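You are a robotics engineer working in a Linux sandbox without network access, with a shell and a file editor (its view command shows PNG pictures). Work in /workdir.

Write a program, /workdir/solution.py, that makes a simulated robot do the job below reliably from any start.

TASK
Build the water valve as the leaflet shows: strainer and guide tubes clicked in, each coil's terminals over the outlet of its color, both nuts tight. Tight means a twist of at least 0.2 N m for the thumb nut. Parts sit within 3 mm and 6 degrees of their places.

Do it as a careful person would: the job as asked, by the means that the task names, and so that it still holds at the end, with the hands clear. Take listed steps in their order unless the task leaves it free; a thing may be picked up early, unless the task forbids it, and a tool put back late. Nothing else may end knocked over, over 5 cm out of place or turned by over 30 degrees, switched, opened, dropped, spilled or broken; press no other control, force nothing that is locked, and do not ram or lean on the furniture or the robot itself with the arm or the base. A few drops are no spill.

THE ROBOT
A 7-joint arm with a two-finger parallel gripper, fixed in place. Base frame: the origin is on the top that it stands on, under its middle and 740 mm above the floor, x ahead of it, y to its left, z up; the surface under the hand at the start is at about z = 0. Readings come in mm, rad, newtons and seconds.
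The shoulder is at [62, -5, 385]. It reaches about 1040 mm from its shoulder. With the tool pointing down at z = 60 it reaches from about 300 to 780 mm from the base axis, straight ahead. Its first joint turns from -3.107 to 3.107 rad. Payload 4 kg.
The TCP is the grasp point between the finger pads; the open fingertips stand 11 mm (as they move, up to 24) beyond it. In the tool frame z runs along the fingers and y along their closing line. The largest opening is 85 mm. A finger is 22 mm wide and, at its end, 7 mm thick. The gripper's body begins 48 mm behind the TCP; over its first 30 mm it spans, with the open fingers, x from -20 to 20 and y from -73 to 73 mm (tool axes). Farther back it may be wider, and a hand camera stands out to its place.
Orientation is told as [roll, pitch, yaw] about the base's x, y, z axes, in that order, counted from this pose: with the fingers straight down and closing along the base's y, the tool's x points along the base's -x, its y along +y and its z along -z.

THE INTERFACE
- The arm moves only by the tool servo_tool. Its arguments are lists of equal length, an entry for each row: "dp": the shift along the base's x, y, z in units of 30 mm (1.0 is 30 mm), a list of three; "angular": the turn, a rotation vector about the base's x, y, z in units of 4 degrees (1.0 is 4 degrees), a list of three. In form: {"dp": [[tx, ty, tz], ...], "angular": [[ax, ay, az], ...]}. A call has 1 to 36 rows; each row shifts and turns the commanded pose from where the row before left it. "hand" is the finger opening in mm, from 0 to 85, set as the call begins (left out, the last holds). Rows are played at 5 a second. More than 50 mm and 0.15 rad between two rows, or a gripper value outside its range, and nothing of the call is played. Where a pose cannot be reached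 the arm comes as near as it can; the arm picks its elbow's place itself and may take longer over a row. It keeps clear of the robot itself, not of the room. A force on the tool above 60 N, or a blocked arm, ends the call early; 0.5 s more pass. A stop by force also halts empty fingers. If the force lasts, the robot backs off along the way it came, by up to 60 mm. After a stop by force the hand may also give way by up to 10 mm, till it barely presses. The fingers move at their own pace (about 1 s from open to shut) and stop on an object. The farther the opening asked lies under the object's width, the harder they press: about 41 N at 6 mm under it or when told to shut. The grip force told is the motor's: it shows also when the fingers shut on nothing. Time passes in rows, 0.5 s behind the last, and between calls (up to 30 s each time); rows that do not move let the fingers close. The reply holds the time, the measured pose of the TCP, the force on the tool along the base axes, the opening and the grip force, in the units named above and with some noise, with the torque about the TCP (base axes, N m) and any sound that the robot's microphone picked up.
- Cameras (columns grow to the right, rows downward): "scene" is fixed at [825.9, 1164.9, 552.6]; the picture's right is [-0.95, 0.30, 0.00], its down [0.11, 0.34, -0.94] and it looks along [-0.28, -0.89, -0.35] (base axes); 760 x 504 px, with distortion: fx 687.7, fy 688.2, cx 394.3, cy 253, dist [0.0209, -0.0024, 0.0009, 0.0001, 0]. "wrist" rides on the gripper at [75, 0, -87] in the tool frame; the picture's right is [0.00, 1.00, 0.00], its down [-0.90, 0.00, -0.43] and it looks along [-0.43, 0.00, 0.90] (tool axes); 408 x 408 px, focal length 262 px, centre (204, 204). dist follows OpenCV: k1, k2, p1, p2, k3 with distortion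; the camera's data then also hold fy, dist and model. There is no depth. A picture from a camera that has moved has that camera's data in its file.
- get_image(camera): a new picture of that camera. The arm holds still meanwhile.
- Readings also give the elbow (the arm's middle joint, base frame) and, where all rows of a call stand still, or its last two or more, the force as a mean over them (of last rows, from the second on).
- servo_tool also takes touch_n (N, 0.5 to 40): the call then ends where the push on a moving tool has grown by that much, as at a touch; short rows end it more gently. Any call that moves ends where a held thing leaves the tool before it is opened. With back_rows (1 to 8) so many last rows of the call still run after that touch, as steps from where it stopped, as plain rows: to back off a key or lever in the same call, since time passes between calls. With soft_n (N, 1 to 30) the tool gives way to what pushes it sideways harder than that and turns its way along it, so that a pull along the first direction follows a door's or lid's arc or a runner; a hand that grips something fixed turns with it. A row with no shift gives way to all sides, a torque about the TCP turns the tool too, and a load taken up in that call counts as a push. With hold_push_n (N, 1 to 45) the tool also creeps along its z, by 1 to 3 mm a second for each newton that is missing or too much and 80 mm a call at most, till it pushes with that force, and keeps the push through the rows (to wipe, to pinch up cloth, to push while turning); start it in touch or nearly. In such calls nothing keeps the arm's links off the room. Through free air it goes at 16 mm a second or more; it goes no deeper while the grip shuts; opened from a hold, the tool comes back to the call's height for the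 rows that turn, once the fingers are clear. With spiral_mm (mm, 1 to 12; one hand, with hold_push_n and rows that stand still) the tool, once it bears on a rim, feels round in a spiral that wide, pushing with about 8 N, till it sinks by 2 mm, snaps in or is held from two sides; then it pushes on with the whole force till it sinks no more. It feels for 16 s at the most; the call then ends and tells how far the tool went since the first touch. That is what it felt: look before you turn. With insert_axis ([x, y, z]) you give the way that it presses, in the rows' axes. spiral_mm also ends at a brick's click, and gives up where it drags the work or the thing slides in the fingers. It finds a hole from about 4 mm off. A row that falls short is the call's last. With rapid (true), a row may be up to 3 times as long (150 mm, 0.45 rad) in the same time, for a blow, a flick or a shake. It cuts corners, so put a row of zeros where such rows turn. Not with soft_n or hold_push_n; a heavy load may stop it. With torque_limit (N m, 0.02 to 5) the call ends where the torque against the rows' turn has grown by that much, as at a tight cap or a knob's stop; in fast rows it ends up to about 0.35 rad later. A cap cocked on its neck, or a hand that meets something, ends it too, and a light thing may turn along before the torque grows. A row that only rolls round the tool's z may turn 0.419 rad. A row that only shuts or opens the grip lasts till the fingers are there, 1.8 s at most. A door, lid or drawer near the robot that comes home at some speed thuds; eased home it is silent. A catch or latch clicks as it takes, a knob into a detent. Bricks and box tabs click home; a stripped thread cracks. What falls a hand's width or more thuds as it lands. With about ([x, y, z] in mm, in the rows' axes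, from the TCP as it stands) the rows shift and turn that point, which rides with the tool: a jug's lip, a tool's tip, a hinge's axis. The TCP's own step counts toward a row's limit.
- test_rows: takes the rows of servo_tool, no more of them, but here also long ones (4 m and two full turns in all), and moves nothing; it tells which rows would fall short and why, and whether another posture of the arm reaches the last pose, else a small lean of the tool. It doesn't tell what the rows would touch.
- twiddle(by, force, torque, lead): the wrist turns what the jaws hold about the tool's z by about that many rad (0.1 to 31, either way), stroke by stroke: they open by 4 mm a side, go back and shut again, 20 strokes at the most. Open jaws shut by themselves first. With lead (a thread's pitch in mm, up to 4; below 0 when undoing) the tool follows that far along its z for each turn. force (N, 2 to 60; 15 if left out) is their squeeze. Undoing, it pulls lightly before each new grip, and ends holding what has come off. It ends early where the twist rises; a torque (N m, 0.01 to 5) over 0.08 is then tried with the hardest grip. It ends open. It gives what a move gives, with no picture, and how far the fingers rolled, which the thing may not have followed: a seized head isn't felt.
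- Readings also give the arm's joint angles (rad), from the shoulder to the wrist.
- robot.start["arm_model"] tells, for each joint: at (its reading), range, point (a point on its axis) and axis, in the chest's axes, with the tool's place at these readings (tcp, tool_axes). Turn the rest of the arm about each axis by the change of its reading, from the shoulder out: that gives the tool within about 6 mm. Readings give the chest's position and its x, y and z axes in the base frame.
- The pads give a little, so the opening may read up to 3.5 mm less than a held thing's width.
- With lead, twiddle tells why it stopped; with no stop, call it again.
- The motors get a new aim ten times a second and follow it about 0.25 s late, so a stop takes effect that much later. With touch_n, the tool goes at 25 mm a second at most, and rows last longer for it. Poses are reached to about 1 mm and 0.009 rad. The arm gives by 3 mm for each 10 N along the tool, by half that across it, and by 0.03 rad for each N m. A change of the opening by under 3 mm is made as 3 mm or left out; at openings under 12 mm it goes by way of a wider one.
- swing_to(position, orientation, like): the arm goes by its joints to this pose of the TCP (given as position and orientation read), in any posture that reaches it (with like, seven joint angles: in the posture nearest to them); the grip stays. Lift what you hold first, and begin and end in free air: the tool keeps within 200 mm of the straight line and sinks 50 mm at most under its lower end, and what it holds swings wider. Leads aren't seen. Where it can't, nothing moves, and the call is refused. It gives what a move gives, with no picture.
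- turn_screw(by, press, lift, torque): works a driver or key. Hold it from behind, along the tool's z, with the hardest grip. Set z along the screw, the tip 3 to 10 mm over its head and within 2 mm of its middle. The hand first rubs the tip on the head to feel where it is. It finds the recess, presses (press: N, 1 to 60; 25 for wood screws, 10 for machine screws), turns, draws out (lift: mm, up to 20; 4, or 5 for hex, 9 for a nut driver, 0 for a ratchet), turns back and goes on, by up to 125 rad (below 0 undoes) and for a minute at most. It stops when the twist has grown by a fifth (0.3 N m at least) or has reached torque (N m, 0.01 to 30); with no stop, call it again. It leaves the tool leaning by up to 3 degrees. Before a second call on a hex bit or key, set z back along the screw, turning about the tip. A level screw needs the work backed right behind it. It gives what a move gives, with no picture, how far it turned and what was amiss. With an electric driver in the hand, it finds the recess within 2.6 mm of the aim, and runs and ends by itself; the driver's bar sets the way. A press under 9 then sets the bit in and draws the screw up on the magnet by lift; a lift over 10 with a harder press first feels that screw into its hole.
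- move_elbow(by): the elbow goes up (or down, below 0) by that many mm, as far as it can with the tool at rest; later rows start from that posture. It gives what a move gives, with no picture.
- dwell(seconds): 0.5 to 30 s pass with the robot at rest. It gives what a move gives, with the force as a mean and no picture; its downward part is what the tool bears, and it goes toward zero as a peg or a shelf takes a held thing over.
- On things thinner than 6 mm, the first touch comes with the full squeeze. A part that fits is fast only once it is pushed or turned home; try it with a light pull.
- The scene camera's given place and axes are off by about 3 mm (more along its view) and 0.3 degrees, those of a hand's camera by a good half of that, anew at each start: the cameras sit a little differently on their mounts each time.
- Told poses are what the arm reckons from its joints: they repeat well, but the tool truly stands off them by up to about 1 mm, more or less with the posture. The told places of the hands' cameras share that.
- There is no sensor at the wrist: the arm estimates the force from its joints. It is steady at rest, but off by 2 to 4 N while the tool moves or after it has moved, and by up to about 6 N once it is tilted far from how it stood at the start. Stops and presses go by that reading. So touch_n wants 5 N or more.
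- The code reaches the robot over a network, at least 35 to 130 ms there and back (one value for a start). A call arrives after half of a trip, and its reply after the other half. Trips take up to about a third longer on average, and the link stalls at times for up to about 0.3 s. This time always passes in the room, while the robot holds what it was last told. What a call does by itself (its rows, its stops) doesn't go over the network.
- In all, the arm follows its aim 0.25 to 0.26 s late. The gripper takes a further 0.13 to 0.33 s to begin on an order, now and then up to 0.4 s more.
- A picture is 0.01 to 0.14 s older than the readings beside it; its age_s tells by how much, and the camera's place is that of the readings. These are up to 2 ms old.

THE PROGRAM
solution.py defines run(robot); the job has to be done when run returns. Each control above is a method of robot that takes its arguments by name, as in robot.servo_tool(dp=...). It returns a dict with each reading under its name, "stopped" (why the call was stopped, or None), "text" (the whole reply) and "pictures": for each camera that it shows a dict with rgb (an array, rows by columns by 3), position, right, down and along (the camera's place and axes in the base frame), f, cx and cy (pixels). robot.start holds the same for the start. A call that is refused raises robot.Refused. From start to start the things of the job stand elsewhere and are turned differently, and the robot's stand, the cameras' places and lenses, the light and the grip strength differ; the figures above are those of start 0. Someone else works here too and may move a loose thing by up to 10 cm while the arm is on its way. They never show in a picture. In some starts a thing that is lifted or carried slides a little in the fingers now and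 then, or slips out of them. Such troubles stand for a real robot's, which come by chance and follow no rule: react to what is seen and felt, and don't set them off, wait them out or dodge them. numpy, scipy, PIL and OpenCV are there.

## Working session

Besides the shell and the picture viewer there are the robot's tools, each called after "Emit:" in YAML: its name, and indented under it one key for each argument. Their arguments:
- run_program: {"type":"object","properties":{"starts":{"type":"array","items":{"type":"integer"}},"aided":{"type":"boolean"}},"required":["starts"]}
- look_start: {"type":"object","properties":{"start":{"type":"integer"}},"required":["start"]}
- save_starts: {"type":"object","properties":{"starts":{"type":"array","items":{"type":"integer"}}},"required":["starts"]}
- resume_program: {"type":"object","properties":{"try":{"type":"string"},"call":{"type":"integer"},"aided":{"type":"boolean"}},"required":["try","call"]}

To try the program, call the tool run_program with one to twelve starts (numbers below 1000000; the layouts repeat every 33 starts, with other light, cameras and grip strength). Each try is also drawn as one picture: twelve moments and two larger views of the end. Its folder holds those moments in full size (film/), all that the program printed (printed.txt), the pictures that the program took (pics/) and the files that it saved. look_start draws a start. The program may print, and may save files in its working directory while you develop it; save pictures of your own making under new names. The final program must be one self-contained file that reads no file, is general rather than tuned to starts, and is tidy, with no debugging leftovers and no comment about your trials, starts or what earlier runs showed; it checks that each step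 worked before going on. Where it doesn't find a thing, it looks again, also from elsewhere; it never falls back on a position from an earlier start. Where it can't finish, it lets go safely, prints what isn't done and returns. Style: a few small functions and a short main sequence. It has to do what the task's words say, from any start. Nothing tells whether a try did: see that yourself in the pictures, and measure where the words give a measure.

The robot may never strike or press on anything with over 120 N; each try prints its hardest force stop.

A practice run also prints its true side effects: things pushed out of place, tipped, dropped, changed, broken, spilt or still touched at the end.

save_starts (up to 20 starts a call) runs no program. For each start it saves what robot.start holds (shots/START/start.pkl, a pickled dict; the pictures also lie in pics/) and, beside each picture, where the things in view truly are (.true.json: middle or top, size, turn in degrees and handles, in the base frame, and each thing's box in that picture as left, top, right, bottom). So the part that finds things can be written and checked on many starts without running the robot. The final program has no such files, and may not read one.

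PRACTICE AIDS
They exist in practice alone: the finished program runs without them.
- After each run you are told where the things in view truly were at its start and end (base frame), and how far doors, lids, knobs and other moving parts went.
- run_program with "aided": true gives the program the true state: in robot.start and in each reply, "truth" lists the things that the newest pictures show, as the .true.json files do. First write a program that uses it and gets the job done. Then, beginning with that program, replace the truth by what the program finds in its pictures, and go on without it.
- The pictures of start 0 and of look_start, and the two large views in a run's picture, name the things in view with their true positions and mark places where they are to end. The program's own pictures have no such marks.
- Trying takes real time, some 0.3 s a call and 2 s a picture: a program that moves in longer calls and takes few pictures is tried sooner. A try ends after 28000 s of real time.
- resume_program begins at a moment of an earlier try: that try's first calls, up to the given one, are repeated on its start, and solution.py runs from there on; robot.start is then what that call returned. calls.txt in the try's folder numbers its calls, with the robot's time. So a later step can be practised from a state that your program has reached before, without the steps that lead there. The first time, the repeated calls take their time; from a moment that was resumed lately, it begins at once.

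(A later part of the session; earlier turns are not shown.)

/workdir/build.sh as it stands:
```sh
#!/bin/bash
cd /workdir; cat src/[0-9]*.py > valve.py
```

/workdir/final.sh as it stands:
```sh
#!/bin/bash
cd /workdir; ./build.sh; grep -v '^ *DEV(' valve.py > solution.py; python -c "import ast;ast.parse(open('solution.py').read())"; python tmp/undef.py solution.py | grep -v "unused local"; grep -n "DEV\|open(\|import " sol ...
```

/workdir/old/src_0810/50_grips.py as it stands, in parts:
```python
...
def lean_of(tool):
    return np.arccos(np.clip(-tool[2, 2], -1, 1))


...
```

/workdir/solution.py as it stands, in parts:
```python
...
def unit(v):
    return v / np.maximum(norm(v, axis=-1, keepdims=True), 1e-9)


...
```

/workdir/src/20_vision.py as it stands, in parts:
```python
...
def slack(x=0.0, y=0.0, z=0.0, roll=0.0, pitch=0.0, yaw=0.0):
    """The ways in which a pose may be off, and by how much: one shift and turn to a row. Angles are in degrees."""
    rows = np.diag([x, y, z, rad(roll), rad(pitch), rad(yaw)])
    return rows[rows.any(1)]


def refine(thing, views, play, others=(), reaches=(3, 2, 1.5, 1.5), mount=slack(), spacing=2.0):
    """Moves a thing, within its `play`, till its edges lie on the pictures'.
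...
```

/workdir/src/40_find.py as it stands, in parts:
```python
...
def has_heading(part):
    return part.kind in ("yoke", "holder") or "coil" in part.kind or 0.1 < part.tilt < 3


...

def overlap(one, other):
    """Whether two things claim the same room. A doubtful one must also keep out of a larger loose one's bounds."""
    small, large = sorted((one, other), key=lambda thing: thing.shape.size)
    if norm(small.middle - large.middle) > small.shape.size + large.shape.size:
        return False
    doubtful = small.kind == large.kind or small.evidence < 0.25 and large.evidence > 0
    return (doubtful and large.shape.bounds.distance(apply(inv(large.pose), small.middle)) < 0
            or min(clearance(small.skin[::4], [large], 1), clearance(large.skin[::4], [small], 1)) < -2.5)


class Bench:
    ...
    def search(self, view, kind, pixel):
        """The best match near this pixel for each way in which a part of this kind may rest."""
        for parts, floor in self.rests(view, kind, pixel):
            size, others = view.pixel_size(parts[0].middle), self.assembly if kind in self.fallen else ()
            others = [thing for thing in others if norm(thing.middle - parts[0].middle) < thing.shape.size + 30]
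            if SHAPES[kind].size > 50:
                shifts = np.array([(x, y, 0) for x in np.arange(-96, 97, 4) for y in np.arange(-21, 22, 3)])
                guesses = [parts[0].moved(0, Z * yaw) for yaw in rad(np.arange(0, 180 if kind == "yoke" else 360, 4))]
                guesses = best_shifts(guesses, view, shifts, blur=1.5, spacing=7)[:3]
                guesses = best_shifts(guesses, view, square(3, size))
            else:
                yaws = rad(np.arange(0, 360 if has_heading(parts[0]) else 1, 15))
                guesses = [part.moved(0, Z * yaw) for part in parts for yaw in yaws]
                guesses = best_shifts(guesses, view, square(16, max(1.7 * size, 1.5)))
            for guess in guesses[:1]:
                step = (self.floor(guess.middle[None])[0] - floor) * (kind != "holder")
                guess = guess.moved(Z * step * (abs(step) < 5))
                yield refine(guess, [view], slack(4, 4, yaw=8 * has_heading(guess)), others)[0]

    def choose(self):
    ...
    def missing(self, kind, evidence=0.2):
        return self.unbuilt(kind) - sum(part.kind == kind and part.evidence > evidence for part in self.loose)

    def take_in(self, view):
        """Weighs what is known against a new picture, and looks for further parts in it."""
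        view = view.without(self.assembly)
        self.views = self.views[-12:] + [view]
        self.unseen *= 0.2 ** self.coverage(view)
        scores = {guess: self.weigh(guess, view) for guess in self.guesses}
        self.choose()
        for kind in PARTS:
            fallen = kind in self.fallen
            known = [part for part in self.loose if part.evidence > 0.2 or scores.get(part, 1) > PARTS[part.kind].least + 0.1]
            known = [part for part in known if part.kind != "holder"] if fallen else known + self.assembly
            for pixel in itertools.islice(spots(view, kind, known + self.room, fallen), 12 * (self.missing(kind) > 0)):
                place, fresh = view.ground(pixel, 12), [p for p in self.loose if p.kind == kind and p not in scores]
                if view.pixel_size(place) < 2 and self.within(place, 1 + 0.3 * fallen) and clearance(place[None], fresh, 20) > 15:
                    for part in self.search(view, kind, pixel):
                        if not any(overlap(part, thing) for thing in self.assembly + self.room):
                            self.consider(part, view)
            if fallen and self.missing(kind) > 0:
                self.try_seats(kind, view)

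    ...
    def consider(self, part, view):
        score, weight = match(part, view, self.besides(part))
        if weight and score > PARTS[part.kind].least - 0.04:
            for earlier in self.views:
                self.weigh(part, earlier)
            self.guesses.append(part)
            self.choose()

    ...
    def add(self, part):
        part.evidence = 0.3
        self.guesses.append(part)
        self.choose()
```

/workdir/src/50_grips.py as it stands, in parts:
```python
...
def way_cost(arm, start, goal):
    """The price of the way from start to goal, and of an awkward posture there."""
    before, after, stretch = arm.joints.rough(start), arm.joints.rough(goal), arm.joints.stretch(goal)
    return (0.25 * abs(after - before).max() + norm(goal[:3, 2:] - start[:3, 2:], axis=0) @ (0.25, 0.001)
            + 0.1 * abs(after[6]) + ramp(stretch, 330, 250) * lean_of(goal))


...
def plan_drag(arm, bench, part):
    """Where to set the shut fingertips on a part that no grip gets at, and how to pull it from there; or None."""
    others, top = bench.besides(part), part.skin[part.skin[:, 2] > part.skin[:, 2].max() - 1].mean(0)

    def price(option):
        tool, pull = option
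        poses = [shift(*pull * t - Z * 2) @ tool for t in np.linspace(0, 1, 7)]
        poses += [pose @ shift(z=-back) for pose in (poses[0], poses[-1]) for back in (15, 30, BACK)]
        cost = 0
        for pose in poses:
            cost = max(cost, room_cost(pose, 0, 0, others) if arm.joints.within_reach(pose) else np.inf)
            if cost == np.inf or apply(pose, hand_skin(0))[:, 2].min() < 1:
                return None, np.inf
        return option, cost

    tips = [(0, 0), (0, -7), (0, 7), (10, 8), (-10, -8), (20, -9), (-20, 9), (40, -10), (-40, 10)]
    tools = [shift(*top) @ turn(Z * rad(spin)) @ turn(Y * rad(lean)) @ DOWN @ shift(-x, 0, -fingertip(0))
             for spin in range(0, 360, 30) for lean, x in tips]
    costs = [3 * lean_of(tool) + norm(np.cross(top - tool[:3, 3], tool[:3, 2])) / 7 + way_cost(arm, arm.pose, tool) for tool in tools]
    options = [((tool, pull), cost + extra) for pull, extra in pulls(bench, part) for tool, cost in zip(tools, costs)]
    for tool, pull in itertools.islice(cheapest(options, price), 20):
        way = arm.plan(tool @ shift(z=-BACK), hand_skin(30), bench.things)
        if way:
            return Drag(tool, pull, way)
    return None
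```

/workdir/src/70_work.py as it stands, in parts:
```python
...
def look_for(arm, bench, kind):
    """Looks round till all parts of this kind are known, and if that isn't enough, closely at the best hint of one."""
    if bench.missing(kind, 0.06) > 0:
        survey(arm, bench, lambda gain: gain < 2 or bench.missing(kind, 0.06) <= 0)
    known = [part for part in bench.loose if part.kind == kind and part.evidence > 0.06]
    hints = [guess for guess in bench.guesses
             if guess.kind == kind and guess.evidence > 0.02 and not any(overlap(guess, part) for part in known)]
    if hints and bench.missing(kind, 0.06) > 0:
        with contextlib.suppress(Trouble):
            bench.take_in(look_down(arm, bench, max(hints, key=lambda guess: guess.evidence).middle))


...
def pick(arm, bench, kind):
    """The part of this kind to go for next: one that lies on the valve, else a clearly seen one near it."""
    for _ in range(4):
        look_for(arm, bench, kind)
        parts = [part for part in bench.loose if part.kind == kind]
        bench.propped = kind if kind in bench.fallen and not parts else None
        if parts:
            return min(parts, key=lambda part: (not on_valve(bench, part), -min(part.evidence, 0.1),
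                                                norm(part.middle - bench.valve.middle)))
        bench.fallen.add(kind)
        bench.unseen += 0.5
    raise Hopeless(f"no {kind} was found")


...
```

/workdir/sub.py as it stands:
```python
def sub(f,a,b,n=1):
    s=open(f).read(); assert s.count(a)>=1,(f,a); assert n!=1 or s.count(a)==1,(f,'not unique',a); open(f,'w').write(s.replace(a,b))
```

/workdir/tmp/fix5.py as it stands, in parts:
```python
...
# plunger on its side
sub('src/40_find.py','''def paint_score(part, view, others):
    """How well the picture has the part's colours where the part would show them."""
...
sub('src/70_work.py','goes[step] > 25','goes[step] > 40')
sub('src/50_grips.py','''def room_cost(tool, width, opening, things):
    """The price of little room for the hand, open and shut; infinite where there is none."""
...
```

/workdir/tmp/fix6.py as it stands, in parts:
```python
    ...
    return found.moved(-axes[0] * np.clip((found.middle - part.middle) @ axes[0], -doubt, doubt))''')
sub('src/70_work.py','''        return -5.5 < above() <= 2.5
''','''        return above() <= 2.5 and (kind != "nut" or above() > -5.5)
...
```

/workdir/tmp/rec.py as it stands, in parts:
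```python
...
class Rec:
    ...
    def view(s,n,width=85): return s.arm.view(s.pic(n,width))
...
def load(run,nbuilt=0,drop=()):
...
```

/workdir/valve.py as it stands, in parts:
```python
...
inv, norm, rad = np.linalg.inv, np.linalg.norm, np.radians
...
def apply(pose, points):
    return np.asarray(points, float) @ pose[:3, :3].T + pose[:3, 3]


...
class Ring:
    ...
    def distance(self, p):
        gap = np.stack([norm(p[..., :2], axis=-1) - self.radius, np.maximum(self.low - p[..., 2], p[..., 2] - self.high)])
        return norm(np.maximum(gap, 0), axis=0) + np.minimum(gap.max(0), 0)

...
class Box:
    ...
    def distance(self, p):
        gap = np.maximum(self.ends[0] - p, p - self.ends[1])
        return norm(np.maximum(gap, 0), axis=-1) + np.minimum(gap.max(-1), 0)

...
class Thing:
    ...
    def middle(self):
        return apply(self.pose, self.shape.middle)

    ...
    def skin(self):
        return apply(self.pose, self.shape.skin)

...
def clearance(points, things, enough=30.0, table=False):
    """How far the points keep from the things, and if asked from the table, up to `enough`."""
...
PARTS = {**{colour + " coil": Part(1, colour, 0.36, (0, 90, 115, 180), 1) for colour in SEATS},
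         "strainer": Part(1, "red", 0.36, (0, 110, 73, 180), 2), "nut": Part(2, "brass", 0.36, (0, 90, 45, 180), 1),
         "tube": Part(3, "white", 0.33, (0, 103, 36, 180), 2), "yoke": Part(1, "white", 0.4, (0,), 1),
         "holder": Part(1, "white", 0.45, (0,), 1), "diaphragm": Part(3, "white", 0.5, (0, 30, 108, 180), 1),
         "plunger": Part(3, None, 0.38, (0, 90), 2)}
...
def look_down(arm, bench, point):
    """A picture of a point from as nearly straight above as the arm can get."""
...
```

```bash
cd /workdir; export PYTHONPATH=$PYTHONPATH:tmp; python - <<'E'
from sub import sub
sub('src/40_find.py',"""def overlap(one, other):
    \"\"\"Whether two things claim""","""def collide(one, other):
    return min(clearance(one.skin[::4], [other], 1), clearance(other.skin[::4], [one], 1)) < -2.5


def overlap(one, other):
    \"\"\"Whether two things claim""")
sub('src/40_find.py',"""    return (doubtful and large.shape.bounds.distance(apply(inv(large.pose), small.middle)) < 0
            or min(clearance(small.skin[::4], [large], 1), clearance(large.skin[::4], [small], 1)) < -2.5)
""","""    return doubtful and large.shape.bounds.distance(apply(inv(large.pose), small.middle)) < 0 or collide(small, large)
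""")
sub('src/70_work.py',"""    known = [part for part in bench.loose if part.kind == kind and part.evidence > 0.06]
    hints = [guess for guess in bench.guesses
             if guess.kind == kind and guess.evidence > 0.02 and not any(overlap(guess, part) for part in known)]
    if hints and bench.missing(kind, 0.06) > 0:
        with contextlib.suppress(Trouble):
            bench.take_in(look_down(arm, bench, max(hints, key=lambda guess: guess.evidence).middle))
""","""    hint = bench.hint(kind) if bench.missing(kind, 0.06) > 0 else None
    if hint:
        with contextlib.suppress(Trouble):
            bench.take_in(look_down(arm, bench, hint.middle))
""")
sub('src/40_find.py',"""    def take_in(self, view):
""","""    def hint(self, kind):
        \"\"\"The best guess of this kind at a place where nothing is known to be, or None.\"\"\"
        known = [part for part in self.loose if part.evidence > 0.06]
        hints = [guess for guess in self.guesses
                 if guess.kind == kind and guess.evidence > 0.02 and not any(collide(guess, part) for part in known)]
        return max(hints, key=lambda guess: guess.evidence, default=None)

    def take_in(self, view):
""")
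sub('src/50_grips.py',"""    costs = [3 * lean_of(tool) + norm(np.cross(top - tool[:3, 3], tool[:3, 2])) / 7 + way_cost(arm, arm.pose, tool) for tool in tools]
""","""    costs = [3 * lean_of(tool) + norm(np.cross(top - tool[:3, 3], tool[:3, 2])) / 7 + way_cost(arm, arm.pose, tool)
             for tool in tools]
""")
E
./build.sh; cat > tmp/r10.py <<'E'
from rec import *
r,b=load('031_start1023',3,[(486,94),(762,233),(342,199)]); arm=r.arm
b.fallen.add('diaphragm')
for n in (169,191,245,248,285):
    t0=time.time(); v=r.view(n); b.take_in(v); h=b.hint('diaphragm'); print(n,round(time.time()-t0),h and (h.middle.round(),h.evidence,np.degrees(h.tilt)),[f'{t.middle.round()} t{np.degrees(t.tilt):.0f} e{t.evidence:.2f} {t in b.loose}' for t in b.guesses if t.kind=='diaphragm' and t.evidence>0.05])
E
timeout 500 python tmp/r10.py; sed -n '/^class Camera/,$p' src/20_vision.py | head -150
```

```text
169 2 (array([780., 164.,   8.]), 0.6, np.float64(0.0)) ['[780. 164.   8.] t0 e0.60 True', '[783. 165.  12.] t30 e0.07 False']
191 0 (array([780., 164.,   8.]), np.float64(0.38922168360047765), np.float64(0.0)) ['[780. 164.   8.] t0 e0.39 True']
245 2 (array([780., 164.,   8.]), np.float64(0.11442137723973916), np.float64(0.0)) ['[780. 164.   8.] t0 e0.11 True', '[563.  88.  17.] t30 e0.05 False', '[561.  86.  12.] t180 e0.12 False', '[563.  87.  17.] t30 e0.07 False', '[561.  86.  12.] t180 e0.12 False']
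248 2 (array([780., 164.,   8.]), np.float64(0.11442137723973916), np.float64(0.0)) ['[780. 164.   8.] t0 e0.11 True', '[561.  86.  12.] t180 e0.18 False', '[561.  86.  12.] t180 e0.18 False', '[557. 234.  12.] t30 e0.12 False', '[557. 233.  12.] t30 e0.19 False', '[556.  91.  17.] t30 e0.10 False', '[556.  88.  12.] t180 e0.13 False', '[555.  91.  17.] t30 e0.06 False', '[556.  88.  12.] t180 e0.13 False']
285 2 (array([780., 164.,   8.]), np.float64(0.11442137723973916), np.float64(0.0)) ['[780. 164.   8.] t0 e0.11 True', '[561.  86.  12.] t180 e0.20 False', '[561.  86.  12.] t180 e0.20 False', '[557. 234.  12.] t30 e0.18 False', '[557. 233.  12.] t30 e0.28 False', '[556.  91.  17.] t30 e0.11 False', '[556.  88.  12.] t180 e0.16 False', '[555.  91.  17.] t30 e0.08 False', '[556.  88.  12.] t180 e0.16 False', '[558. 233.  12.] t30 e0.27 False', '[558.  92.  17.] t30 e0.15 False', '[560.  88.  12.] t180 e0.22 False']
class Camera:
    """A pinhole camera; `free` is 1 where the hand is not in the way."""

    def __init__(self, picture):
        self.focal = np.array([picture["f"], picture.get("fy", picture["f"])])
        self.centre = np.array([picture["cx"], picture["cy"]]) - 0.5
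        axes = np.array([picture[name] for name in ("right", "down", "along")]).T
        self.pose = shift(*picture["position"]) @ turn(Rotation.from_matrix(axes).as_rotvec())
        self.free = np.ones(picture["rgb"].shape[:2], np.float32)

    @property
    def eye(self):
        return self.pose[:3, 3]

    def at(self, pose):
        moved = copy.copy(self)
        moved.pose = pose
        return moved

    def project(self, points):
        local = (points - self.eye) @ self.pose[:3, :3]
        return local[..., :2] / np.maximum(local[..., 2:], 1) * self.focal + self.centre

    def ground(self, pixels, z):
        """Where the rays through these pixels meet the height z."""
        flat = (np.asarray(pixels, float) - self.centre) / self.focal
        rays = np.concatenate([flat, np.ones_like(flat[..., :1])], -1) @ self.pose[:3, :3].T
        return self.eye + rays * (z - self.eye[2]) / np.minimum(rays[..., 2:], -1e-3)

    def pixel_size(self, point):
        return norm(point - self.eye, axis=-1) / self.focal[0]

    def cover(self, image, pieces, pose, border=2):
        """Blanks what these pieces of a shape cover in the image."""
        for piece in pieces:
            corners = apply(pose @ piece.pose, piece.hull)
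            corners = corners[(corners - self.eye) @ self.pose[:3, 2] > 15]
            if len(corners):
                hull = cv2.convexHull(self.project(corners).round().astype(np.int32))
                cv2.fillConvexPoly(image, hull, 0)
                cv2.polylines(image, [hull], True, 0, 2 * border)

    def sees(self, points, others=()):
        seen = sample(self.free, self.project(points)) > 0.9
        for other in others:
            if seen.any():
                seen[seen] = ~other.hides(self.eye, points[seen])
        return seen


class View(Camera):
    """A picture with its camera."""

    def __init__(self, picture):
        super().__init__(picture)
        self.rgb = picture["rgb"].astype(np.float32)
        if "dist" in picture:
            lens = np.array([[self.focal[0], 0, self.centre[0]], [0, self.focal[1], self.centre[1]], [0, 0, 1]])
            self.rgb = cv2.undistort(self.rgb, lens, np.asarray(picture["dist"], float))
        self.smooth = cv2.GaussianBlur(self.rgb, (0, 0), 0.6)
        level = np.log(self.smooth + 8)
        self.chroma = level[..., ::2] - level[..., 1:2]
        self.fields, self.paints = {}, {}

    def tell_paints(self, wood):
        """How well each pixel's colour goes with each paint. `wood` is the table's chroma in this camera."""
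        red, blue = (self.chroma - wood).transpose(2, 0, 1)
        warm = red + 0.48 * blue
        light = (self.smooth[..., 1] + 8) / (cv2.medianBlur(self.rgb[..., 1].astype(np.uint8), 51) + 8.0)
        paints = {"red": ramp(warm, 0.25, 0.45),
                  "brown": ramp(warm, 0.04, 0.12) * ramp(warm, 0.5, 0.38) * ramp(blue, -0.4, -0.25),
                  "green": ramp(warm, -0.08, -0.2) * ramp(red, -0.05, -0.15) * ramp(blue, 0.25, 0.15),
                  "blue": ramp(blue, 0.35, 0.45),
                  "brass": ramp(blue, -0.17, -0.32) * ramp(red, -0.22, -0.12) * ramp(warm, 0.15, 0.05),
                  "white": ramp(blue, 0.05, 0.17) * ramp(blue, 0.48, 0.38) * ramp(abs(warm), 0.14, 0.07),
                  "black": ramp(light, 0.85, 0.55) * ramp(abs(warm), 0.2, 0.1)}
        self.paints = {name: paint.astype(np.float32) for name, paint in paints.items()}

    def edge_field(self, blur):
        """Each pixel's edge as the cosine and sine of twice its direction, near 0 where there is no sharp edge."""
        if not self.fields:
            dx, dy = (cv2.Scharr(np.log(self.smooth + 30), -1, *order, scale=1 / 32) for order in ((1, 0), (0, 1)))
            shading = sum((cv2.GaussianBlur(slope, (0, 0), 3.5) ** 2).sum(2) for slope in (dx, dy))
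            xx, yy, xy = (dx * dx).sum(2), (dy * dy).sum(2), (dx * dy).sum(2)
            sharp = ramp(shading / (xx + yy + 1e-9), 0.7, 0.25) * self.free / (xx + yy + 0.035 ** 2)
            self.fields[0] = np.dstack([(yy - xx) * sharp, -2 * xy * sharp])
        if blur not in self.fields:
            self.fields[blur] = cv2.GaussianBlur(self.fields[0], (0, 0), blur)
        return self.fields[blur]

    def without(self, things, covers=()):
        """The view with the edges of these things taken out of its edge field, but for those behind the covers."""
        field, expected = self.edge_field(0), np.zeros_like(self.edge_field(0))
        for thing in things:
            if self.sees(thing.skin[::20]).any():
                others = [other for other in (*things, *covers) if other is not thing]
                points, along, _ = seen_edges(thing, self, others, 1.5)
                pixels = self.project(apply(thing.pose, points)).round().astype(int)
                for near in itertools.product((-1, 0, 1), repeat=2):
                    columns, rows = np.clip(pixels + near, 0, np.array(field.shape[1::-1]) - 1).T
                    expected[rows, columns] = doubled(along)
        rest = self.at(self.pose)
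        rest.fields = {0: field - expected * np.maximum((field * expected).sum(2, keepdims=True), 0)}
        return rest


def doubled(along):
    """The cosine and sine of twice the angle of these directions."""
    return np.stack([along[:, 0] ** 2 - along[:, 1] ** 2, 2 * along[:, 0] * along[:, 1]], 1)


def sample(image, pixels):
    if not pixels.size:
        return np.zeros(pixels.shape[:-1] + image.shape[2:])
    grid = np.asarray(pixels, np.float32).reshape(-1, pixels.shape[-2], 2)
    return cv2.remap(image, grid, None, cv2.INTER_LINEAR).reshape(pixels.shape[:-1] + image.shape[2:])


def blobs(mask, least=3):
    _, _, stats, centres = cv2.connectedComponentsWithStats(mask.astype(np.uint8))
    return centres[1:][stats[1:, cv2.CC_STAT_AREA] >= least]


def seen_edges(thing, view, others, spacing):
    """The thing's edge points (own frame) that nothing hides, their directions in the picture, and their share."""
    step = spacing * view.pixel_size(thing.middle)
    points, directions = thing.shape.outline(apply(inv(thing.pose), view.eye), step)
    placed = apply(thing.pose, points)
    along = view.project(apply(thing.pose, points + 0.01 * directions)) - view.project(placed)
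    seen = view.sees(placed, others)
    return points[seen], unit(along[seen]), seen.mean()


def edge_scores(thing, view, others=(), shifts=np.zeros((1, 3)), blur=0, spacing=2.0):
    """How well the thing's edges lie on the picture's for each shift, and the share and the number of them seen."""
    points, along, share = seen_edges(thing, view, others, spacing)
    if len(points) < 6:
        return np.zeros(len(shifts)), 0.0, 0
    placed, wanted = apply(thing.pose, points), doubled(along).ravel()
    sums = [sample(view.edge_field(blur), view.project(placed + some[:, None])).reshape(len(some), -1) @ wanted
            for some in np.array_split(shifts, len(shifts) // 150 + 1)]
    return np.concatenate(sums) / len(points), share, len(points)


def square(reach, step):
    run = np.arange(-round(reach / step), round(reach / step) + 1) * step
    return np.array([(x, y, 0.0) for x in run for y in run])


def nearest_edges(view, pixels, across, reach):
```

```bash
cd /workdir; export PYTHONPATH=$PYTHONPATH:tmp; sed -n '/^def slack/,$p' src/20_vision.py; python - <<'E'
from sub import sub
sub('src/40_find.py',"""        hints = [guess for guess in self.guesses
                 if guess.kind == kind and guess.evidence > 0.02 and not any(collide(guess, part) for part in known)]
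""","""        hints = [guess for guess in self.guesses if guess.kind == kind and guess.evidence > 0.02
                 and not any((overlap if part.kind == kind else collide)(guess, part) for part in known)]
""")
sub('src/40_find.py',"""                yield refine(guess, [view], slack(4, 4, yaw=8 * has_heading(guess)), others)[0]
""","""                play = slack(4, 4, 1, 6, 6, 8) if kind == self.propped else slack(4, 4, yaw=8 * has_heading(guess))
                yield refine(guess, [view], play, others)[0]
""")
E
./build.sh; cat > tmp/r10.py <<'E'
from rec import *
for prop in (None,'diaphragm'):
  r,b=load('031_start1023',3,[(486,94),(762,233),(342,199)]); arm=r.arm
  b.fallen.add('diaphragm'); b.propped=prop
  for n in (191,245,248,285):
    t0=time.time(); v=r.view(n); b.take_in(v); h=b.hint('diaphragm'); print(n,round(time.time()-t0),h and (h.middle.round(),round(h.evidence,2),round(np.degrees(h.tilt))),[f'{t.middle.round()} t{np.degrees(t.tilt):.0f} e{t.evidence:.2f}' for t in b.loose if t.kind=='diaphragm'])
E
timeout 500 python tmp/r10.py
```

```text
def slack(x=0.0, y=0.0, z=0.0, roll=0.0, pitch=0.0, yaw=0.0):
    """The ways in which a pose may be off, and by how much: one shift and turn to a row. Angles are in degrees."""
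    rows = np.diag([x, y, z, rad(roll), rad(pitch), rad(yaw)])
    return rows[rows.any(1)]


def refine(thing, views, play, others=(), reaches=(3, 2, 1.5, 1.5), mount=slack(), spacing=2.0):
    """Moves a thing, within its `play`, till its edges lie on the pictures'.

    The camera may be off on its `mount`, too. Returns the thing and the camera's true pose in its told frame.
    """
    def moved(amounts):
        own, camera = amounts[:len(play)] @ play, amounts[len(play):] @ mount
        return thing.moved(own[:3], own[3:]), shift(*camera[:3]) @ turn(camera[3:])

    amounts = np.zeros(len(play) + len(mount))
    for reach in reaches:
        (now, offset), rows = moved(amounts), []
        nudged = [moved(amounts + step) for step in 0.01 * np.eye(len(amounts))]
        for view in views:
            camera = view.at(view.pose @ offset)
            points, along, _ = seen_edges(now, camera, others, spacing)
            if len(points) >= 6:
                across, pixels = along @ [[0, 1], [-1, 0]], camera.project(apply(now.pose, points))
                slopes = [((view.at(view.pose @ nudge).project(apply(other.pose, points)) - pixels) * across).sum(1)
                          for other, nudge in nudged]
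                rows.append(np.column_stack([*nearest_edges(view, pixels, across, reach), np.transpose(slopes) / 0.01]))
        if not rows:
            break
        table, step = np.vstack(rows), 0 * amounts
        gaps, clear, slopes = table[:, 0], table[:, 1], table[:, 2:]
        for _ in range(8):
            weighted = slopes.T * clear / (1 + ((gaps - slopes @ step) * 2.5 / reach) ** 2) ** 2
            step = np.linalg.solve(weighted @ slopes + np.eye(len(amounts)), weighted @ gaps - amounts)
        amounts += step
    return moved(amounts)
191 1 None []
245 2 None []
248 2 None []
285 2 None []
191 5 (array([557., 233.,  14.]), np.float64(0.13), 45) ['[664. 196.  18.] t76 e0.12', '[643. 201.  18.] t70 e0.11', '[609. 167.  18.] t70 e0.09', '[549. 110.  18.] t71 e0.08', '[583. 141.  18.] t70 e0.07']
245 5 (array([558., 233.,  14.]), np.float64(0.17), 45) []
248 0 None ['[557. 233.  14.] t45 e0.40']
285 0 None ['[557. 233.  14.] t45 e0.54']
```

```bash
cd /workdir; export PYTHONPATH=$PYTHONPATH:tmp; python - <<'E'
from sub import sub
sub('src/40_find.py',"""        if weight and score > PARTS[part.kind].least - 0.04:
            for earlier""","""        if weight and score > PARTS[part.kind].least - 0.04:
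            part.evidence = -0.1 * (part.kind == self.propped)  # among so many poses, some match by chance
            for earlier""")
E
./build.sh; sed -i "s/for prop in (None,'diaphragm')/for prop in ('diaphragm',)/" tmp/r10.py; timeout 500 python tmp/r10.py
cat > tmp/r11.py <<'E'
from rec import *
import os
# how many false parts does the every-tilt search make up, kind by kind, in pictures with none to find
for kind in ('diaphragm','plunger','nut','tube','strainer','green coil','yoke'):
  r,b=load('031_start1023',0); b.fallen.add(kind); b.propped=kind; b.unbuilt=lambda k,b=b,kind=kind: PARTS[k].count+(k==kind)
  true=[t.middle for t in b.loose]; out=[]; t0=time.time()
  for n in (8,12,18,23,27,32,36,39,45):
    b.take_in(r.view(n)); out.append(' '.join(f'{t.middle.round()}t{np.degrees(t.tilt):.0f}e{t.evidence:.2f}' for t in b.loose if t.kind==kind and t.evidence>0.06 and min(norm(t.middle-m) for m in true)>8) or '-')
  print(kind,round(time.time()-t0),' | '.join(out),flush=True)
E
timeout 560 python tmp/r11.py
```

```text
191 5 (array([557., 233.,  14.]), np.float64(0.03), 45) ['[664. 196.  18.] t76 e0.02', '[643. 201.  18.] t70 e0.01']
245 5 (array([558., 233.,  14.]), np.float64(0.07), 45) []
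248 0 None ['[557. 233.  14.] t45 e0.30']
285 0 None ['[557. 233.  14.] t45 e0.44']
diaphragm 57 - | - | - | - | - | - | - | - | -
plunger 23 [422.  -0.  53.]t19e0.43 [465.  43.  20.]t21e0.40 | [465.  43.  20.]t21e0.34 | [465.  43.  20.]t21e0.34 | [465.  43.  20.]t21e0.34 | [465.  43.  20.]t21e0.34 | [465.  43.  20.]t21e0.23 | [465.  43.  20.]t21e0.17 | [465.  43.  20.]t21e0.16 | [465.  43.  20.]t21e0.16
nut 10 - | - | - | - | - | - | - | - | -
tube 90 - | - | - | - | - | - | - | - | -
strainer 6 - | - | - | - | - | - | - | - | -
green coil 53 - | - | - | - | - | - | - | - | -
yoke 112 - | - | [614. 135.  16.]t164e0.21 | [614. 135.  16.]t164e0.21 | [614. 135.  16.]t164e0.21 | [614. 135.  16.]t164e0.21 | [614. 135.  16.]t164e0.07 | [614. 135.  16.]t164e0.26 | [614. 135.  16.]t164e0.26/workdir/valve.py:470: RuntimeWarning: Mean of empty slice.
  return points[seen], unit(along[seen]), seen.mean()
numpy/_core/_methods.py:144: RuntimeWarning: invalid value encountered in scalar divide
  ret = ret.dtype.type(ret / rcount)
```

```bash
cd /workdir; export PYTHONPATH=$PYTHONPATH:tmp; python - <<'E'
from sub import sub
sub('src/70_work.py',"""        bench.propped = kind if kind in bench.fallen and not parts else None
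""","""        bench.propped = kind if kind in bench.fallen - {"yoke"} and not parts else None
""")
sub('src/20_vision.py',"unit(along[seen]), seen.mean()","unit(along[seen]), seen.sum() / max(len(seen), 1)")
E
./final.sh; diff old/final_031.py solution.py; cp solution.py old/final_032.py; rm -rf old/src_032; cp -r src old/src_032
```

```text
unused globals {'coil_shape', 'run'}
7:import collections
8:import contextlib
9:import copy
10:import functools
11:import heapq
12:import itertools
14:import cv2
15:import numpy as np
16:from scipy.spatial.transform import Rotation
 1879 11913 94799 solution.py
0
470c470
<     return points[seen], unit(along[seen]), seen.mean()
---
>     return points[seen], unit(along[seen]), seen.sum() / max(len(seen), 1)
936a937,940
> def collide(one, other):
>     return min(clearance(one.skin[::4], [other], 1), clearance(other.skin[::4], [one], 1)) < -2.5
> 
> 
943,944c947
<     return (doubtful and large.shape.bounds.distance(apply(inv(large.pose), small.middle)) < 0
<             or min(clearance(small.skin[::4], [large], 1), clearance(large.skin[::4], [small], 1)) < -2.5)
---
>     return doubtful and large.shape.bounds.distance(apply(inv(large.pose), small.middle)) < 0 or collide(small, large)
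954a958
>         self.propped = None  # a kind of part that is looked for at every tilt, as it may lean on something
1002,1003c1006,1008
<         for tilt in spec.tilts[:None if kind in self.fallen else spec.usual]:
<             rolls = np.linspace(76, 284, 7) if tilt == 90 and "coil" in kind else [0]
---
>         tilts = spec.tilts[:None if kind in self.fallen else spec.usual]
>         for tilt in sorted({*tilts, *range(22, 180, 23)}) if kind == self.propped else tilts:
>             rolls = np.linspace(76, 284, 7) if "coil" in kind and tilt not in (0, 115, 180) else [0]
1026c1031,1032
<                 yield refine(guess, [view], slack(4, 4, yaw=8 * has_heading(guess)), others)[0]
---
>                 play = slack(4, 4, 1, 6, 6, 8) if kind == self.propped else slack(4, 4, yaw=8 * has_heading(guess))
>                 yield refine(guess, [view], play, others)[0]
1041a1048,1054
>     def hint(self, kind):
>         """The best guess of this kind at a place where nothing is known to be, or None."""
>         known = [part for part in self.loose if part.evidence > 0.06]
>         hints = [guess for guess in self.guesses if guess.kind == kind and guess.evidence > 0.02
>                  and not any((overlap if part.kind == kind else collide)(guess, part) for part in known)]
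>         return max(hints, key=lambda guess: guess.evidence, default=None)
> 
1073a1087
>             part.evidence = -0.1 * (part.kind == self.propped)  # among so many poses, some match by chance
1323c1337,1338
<     costs = [3 * lean_of(tool) + norm(np.cross(top - tool[:3, 3], tool[:3, 2])) / 7 + way_cost(arm, arm.pose, tool) for tool in tools]
---
>     costs = [3 * lean_of(tool) + norm(np.cross(top - tool[:3, 3], tool[:3, 2])) / 7 + way_cost(arm, arm.pose, tool)
>              for tool in tools]
1745c1760
<     """Looks round till all parts of this kind are known, or till there is nothing more to see."""
---
>     """Looks round till all parts of this kind are known, and if that isn't enough, closely at the best hint of one."""
1747a1763,1766
>     hint = bench.hint(kind) if bench.missing(kind, 0.06) > 0 else None
>     if hint:
>         with contextlib.suppress(Trouble):
>             bench.take_in(look_down(arm, bench, hint.middle))
1756c1775
<     for _ in range(3):
---
>     for _ in range(4):
1758a1778
>         bench.propped = kind if kind in bench.fallen - {"yoke"} and not parts else None
```

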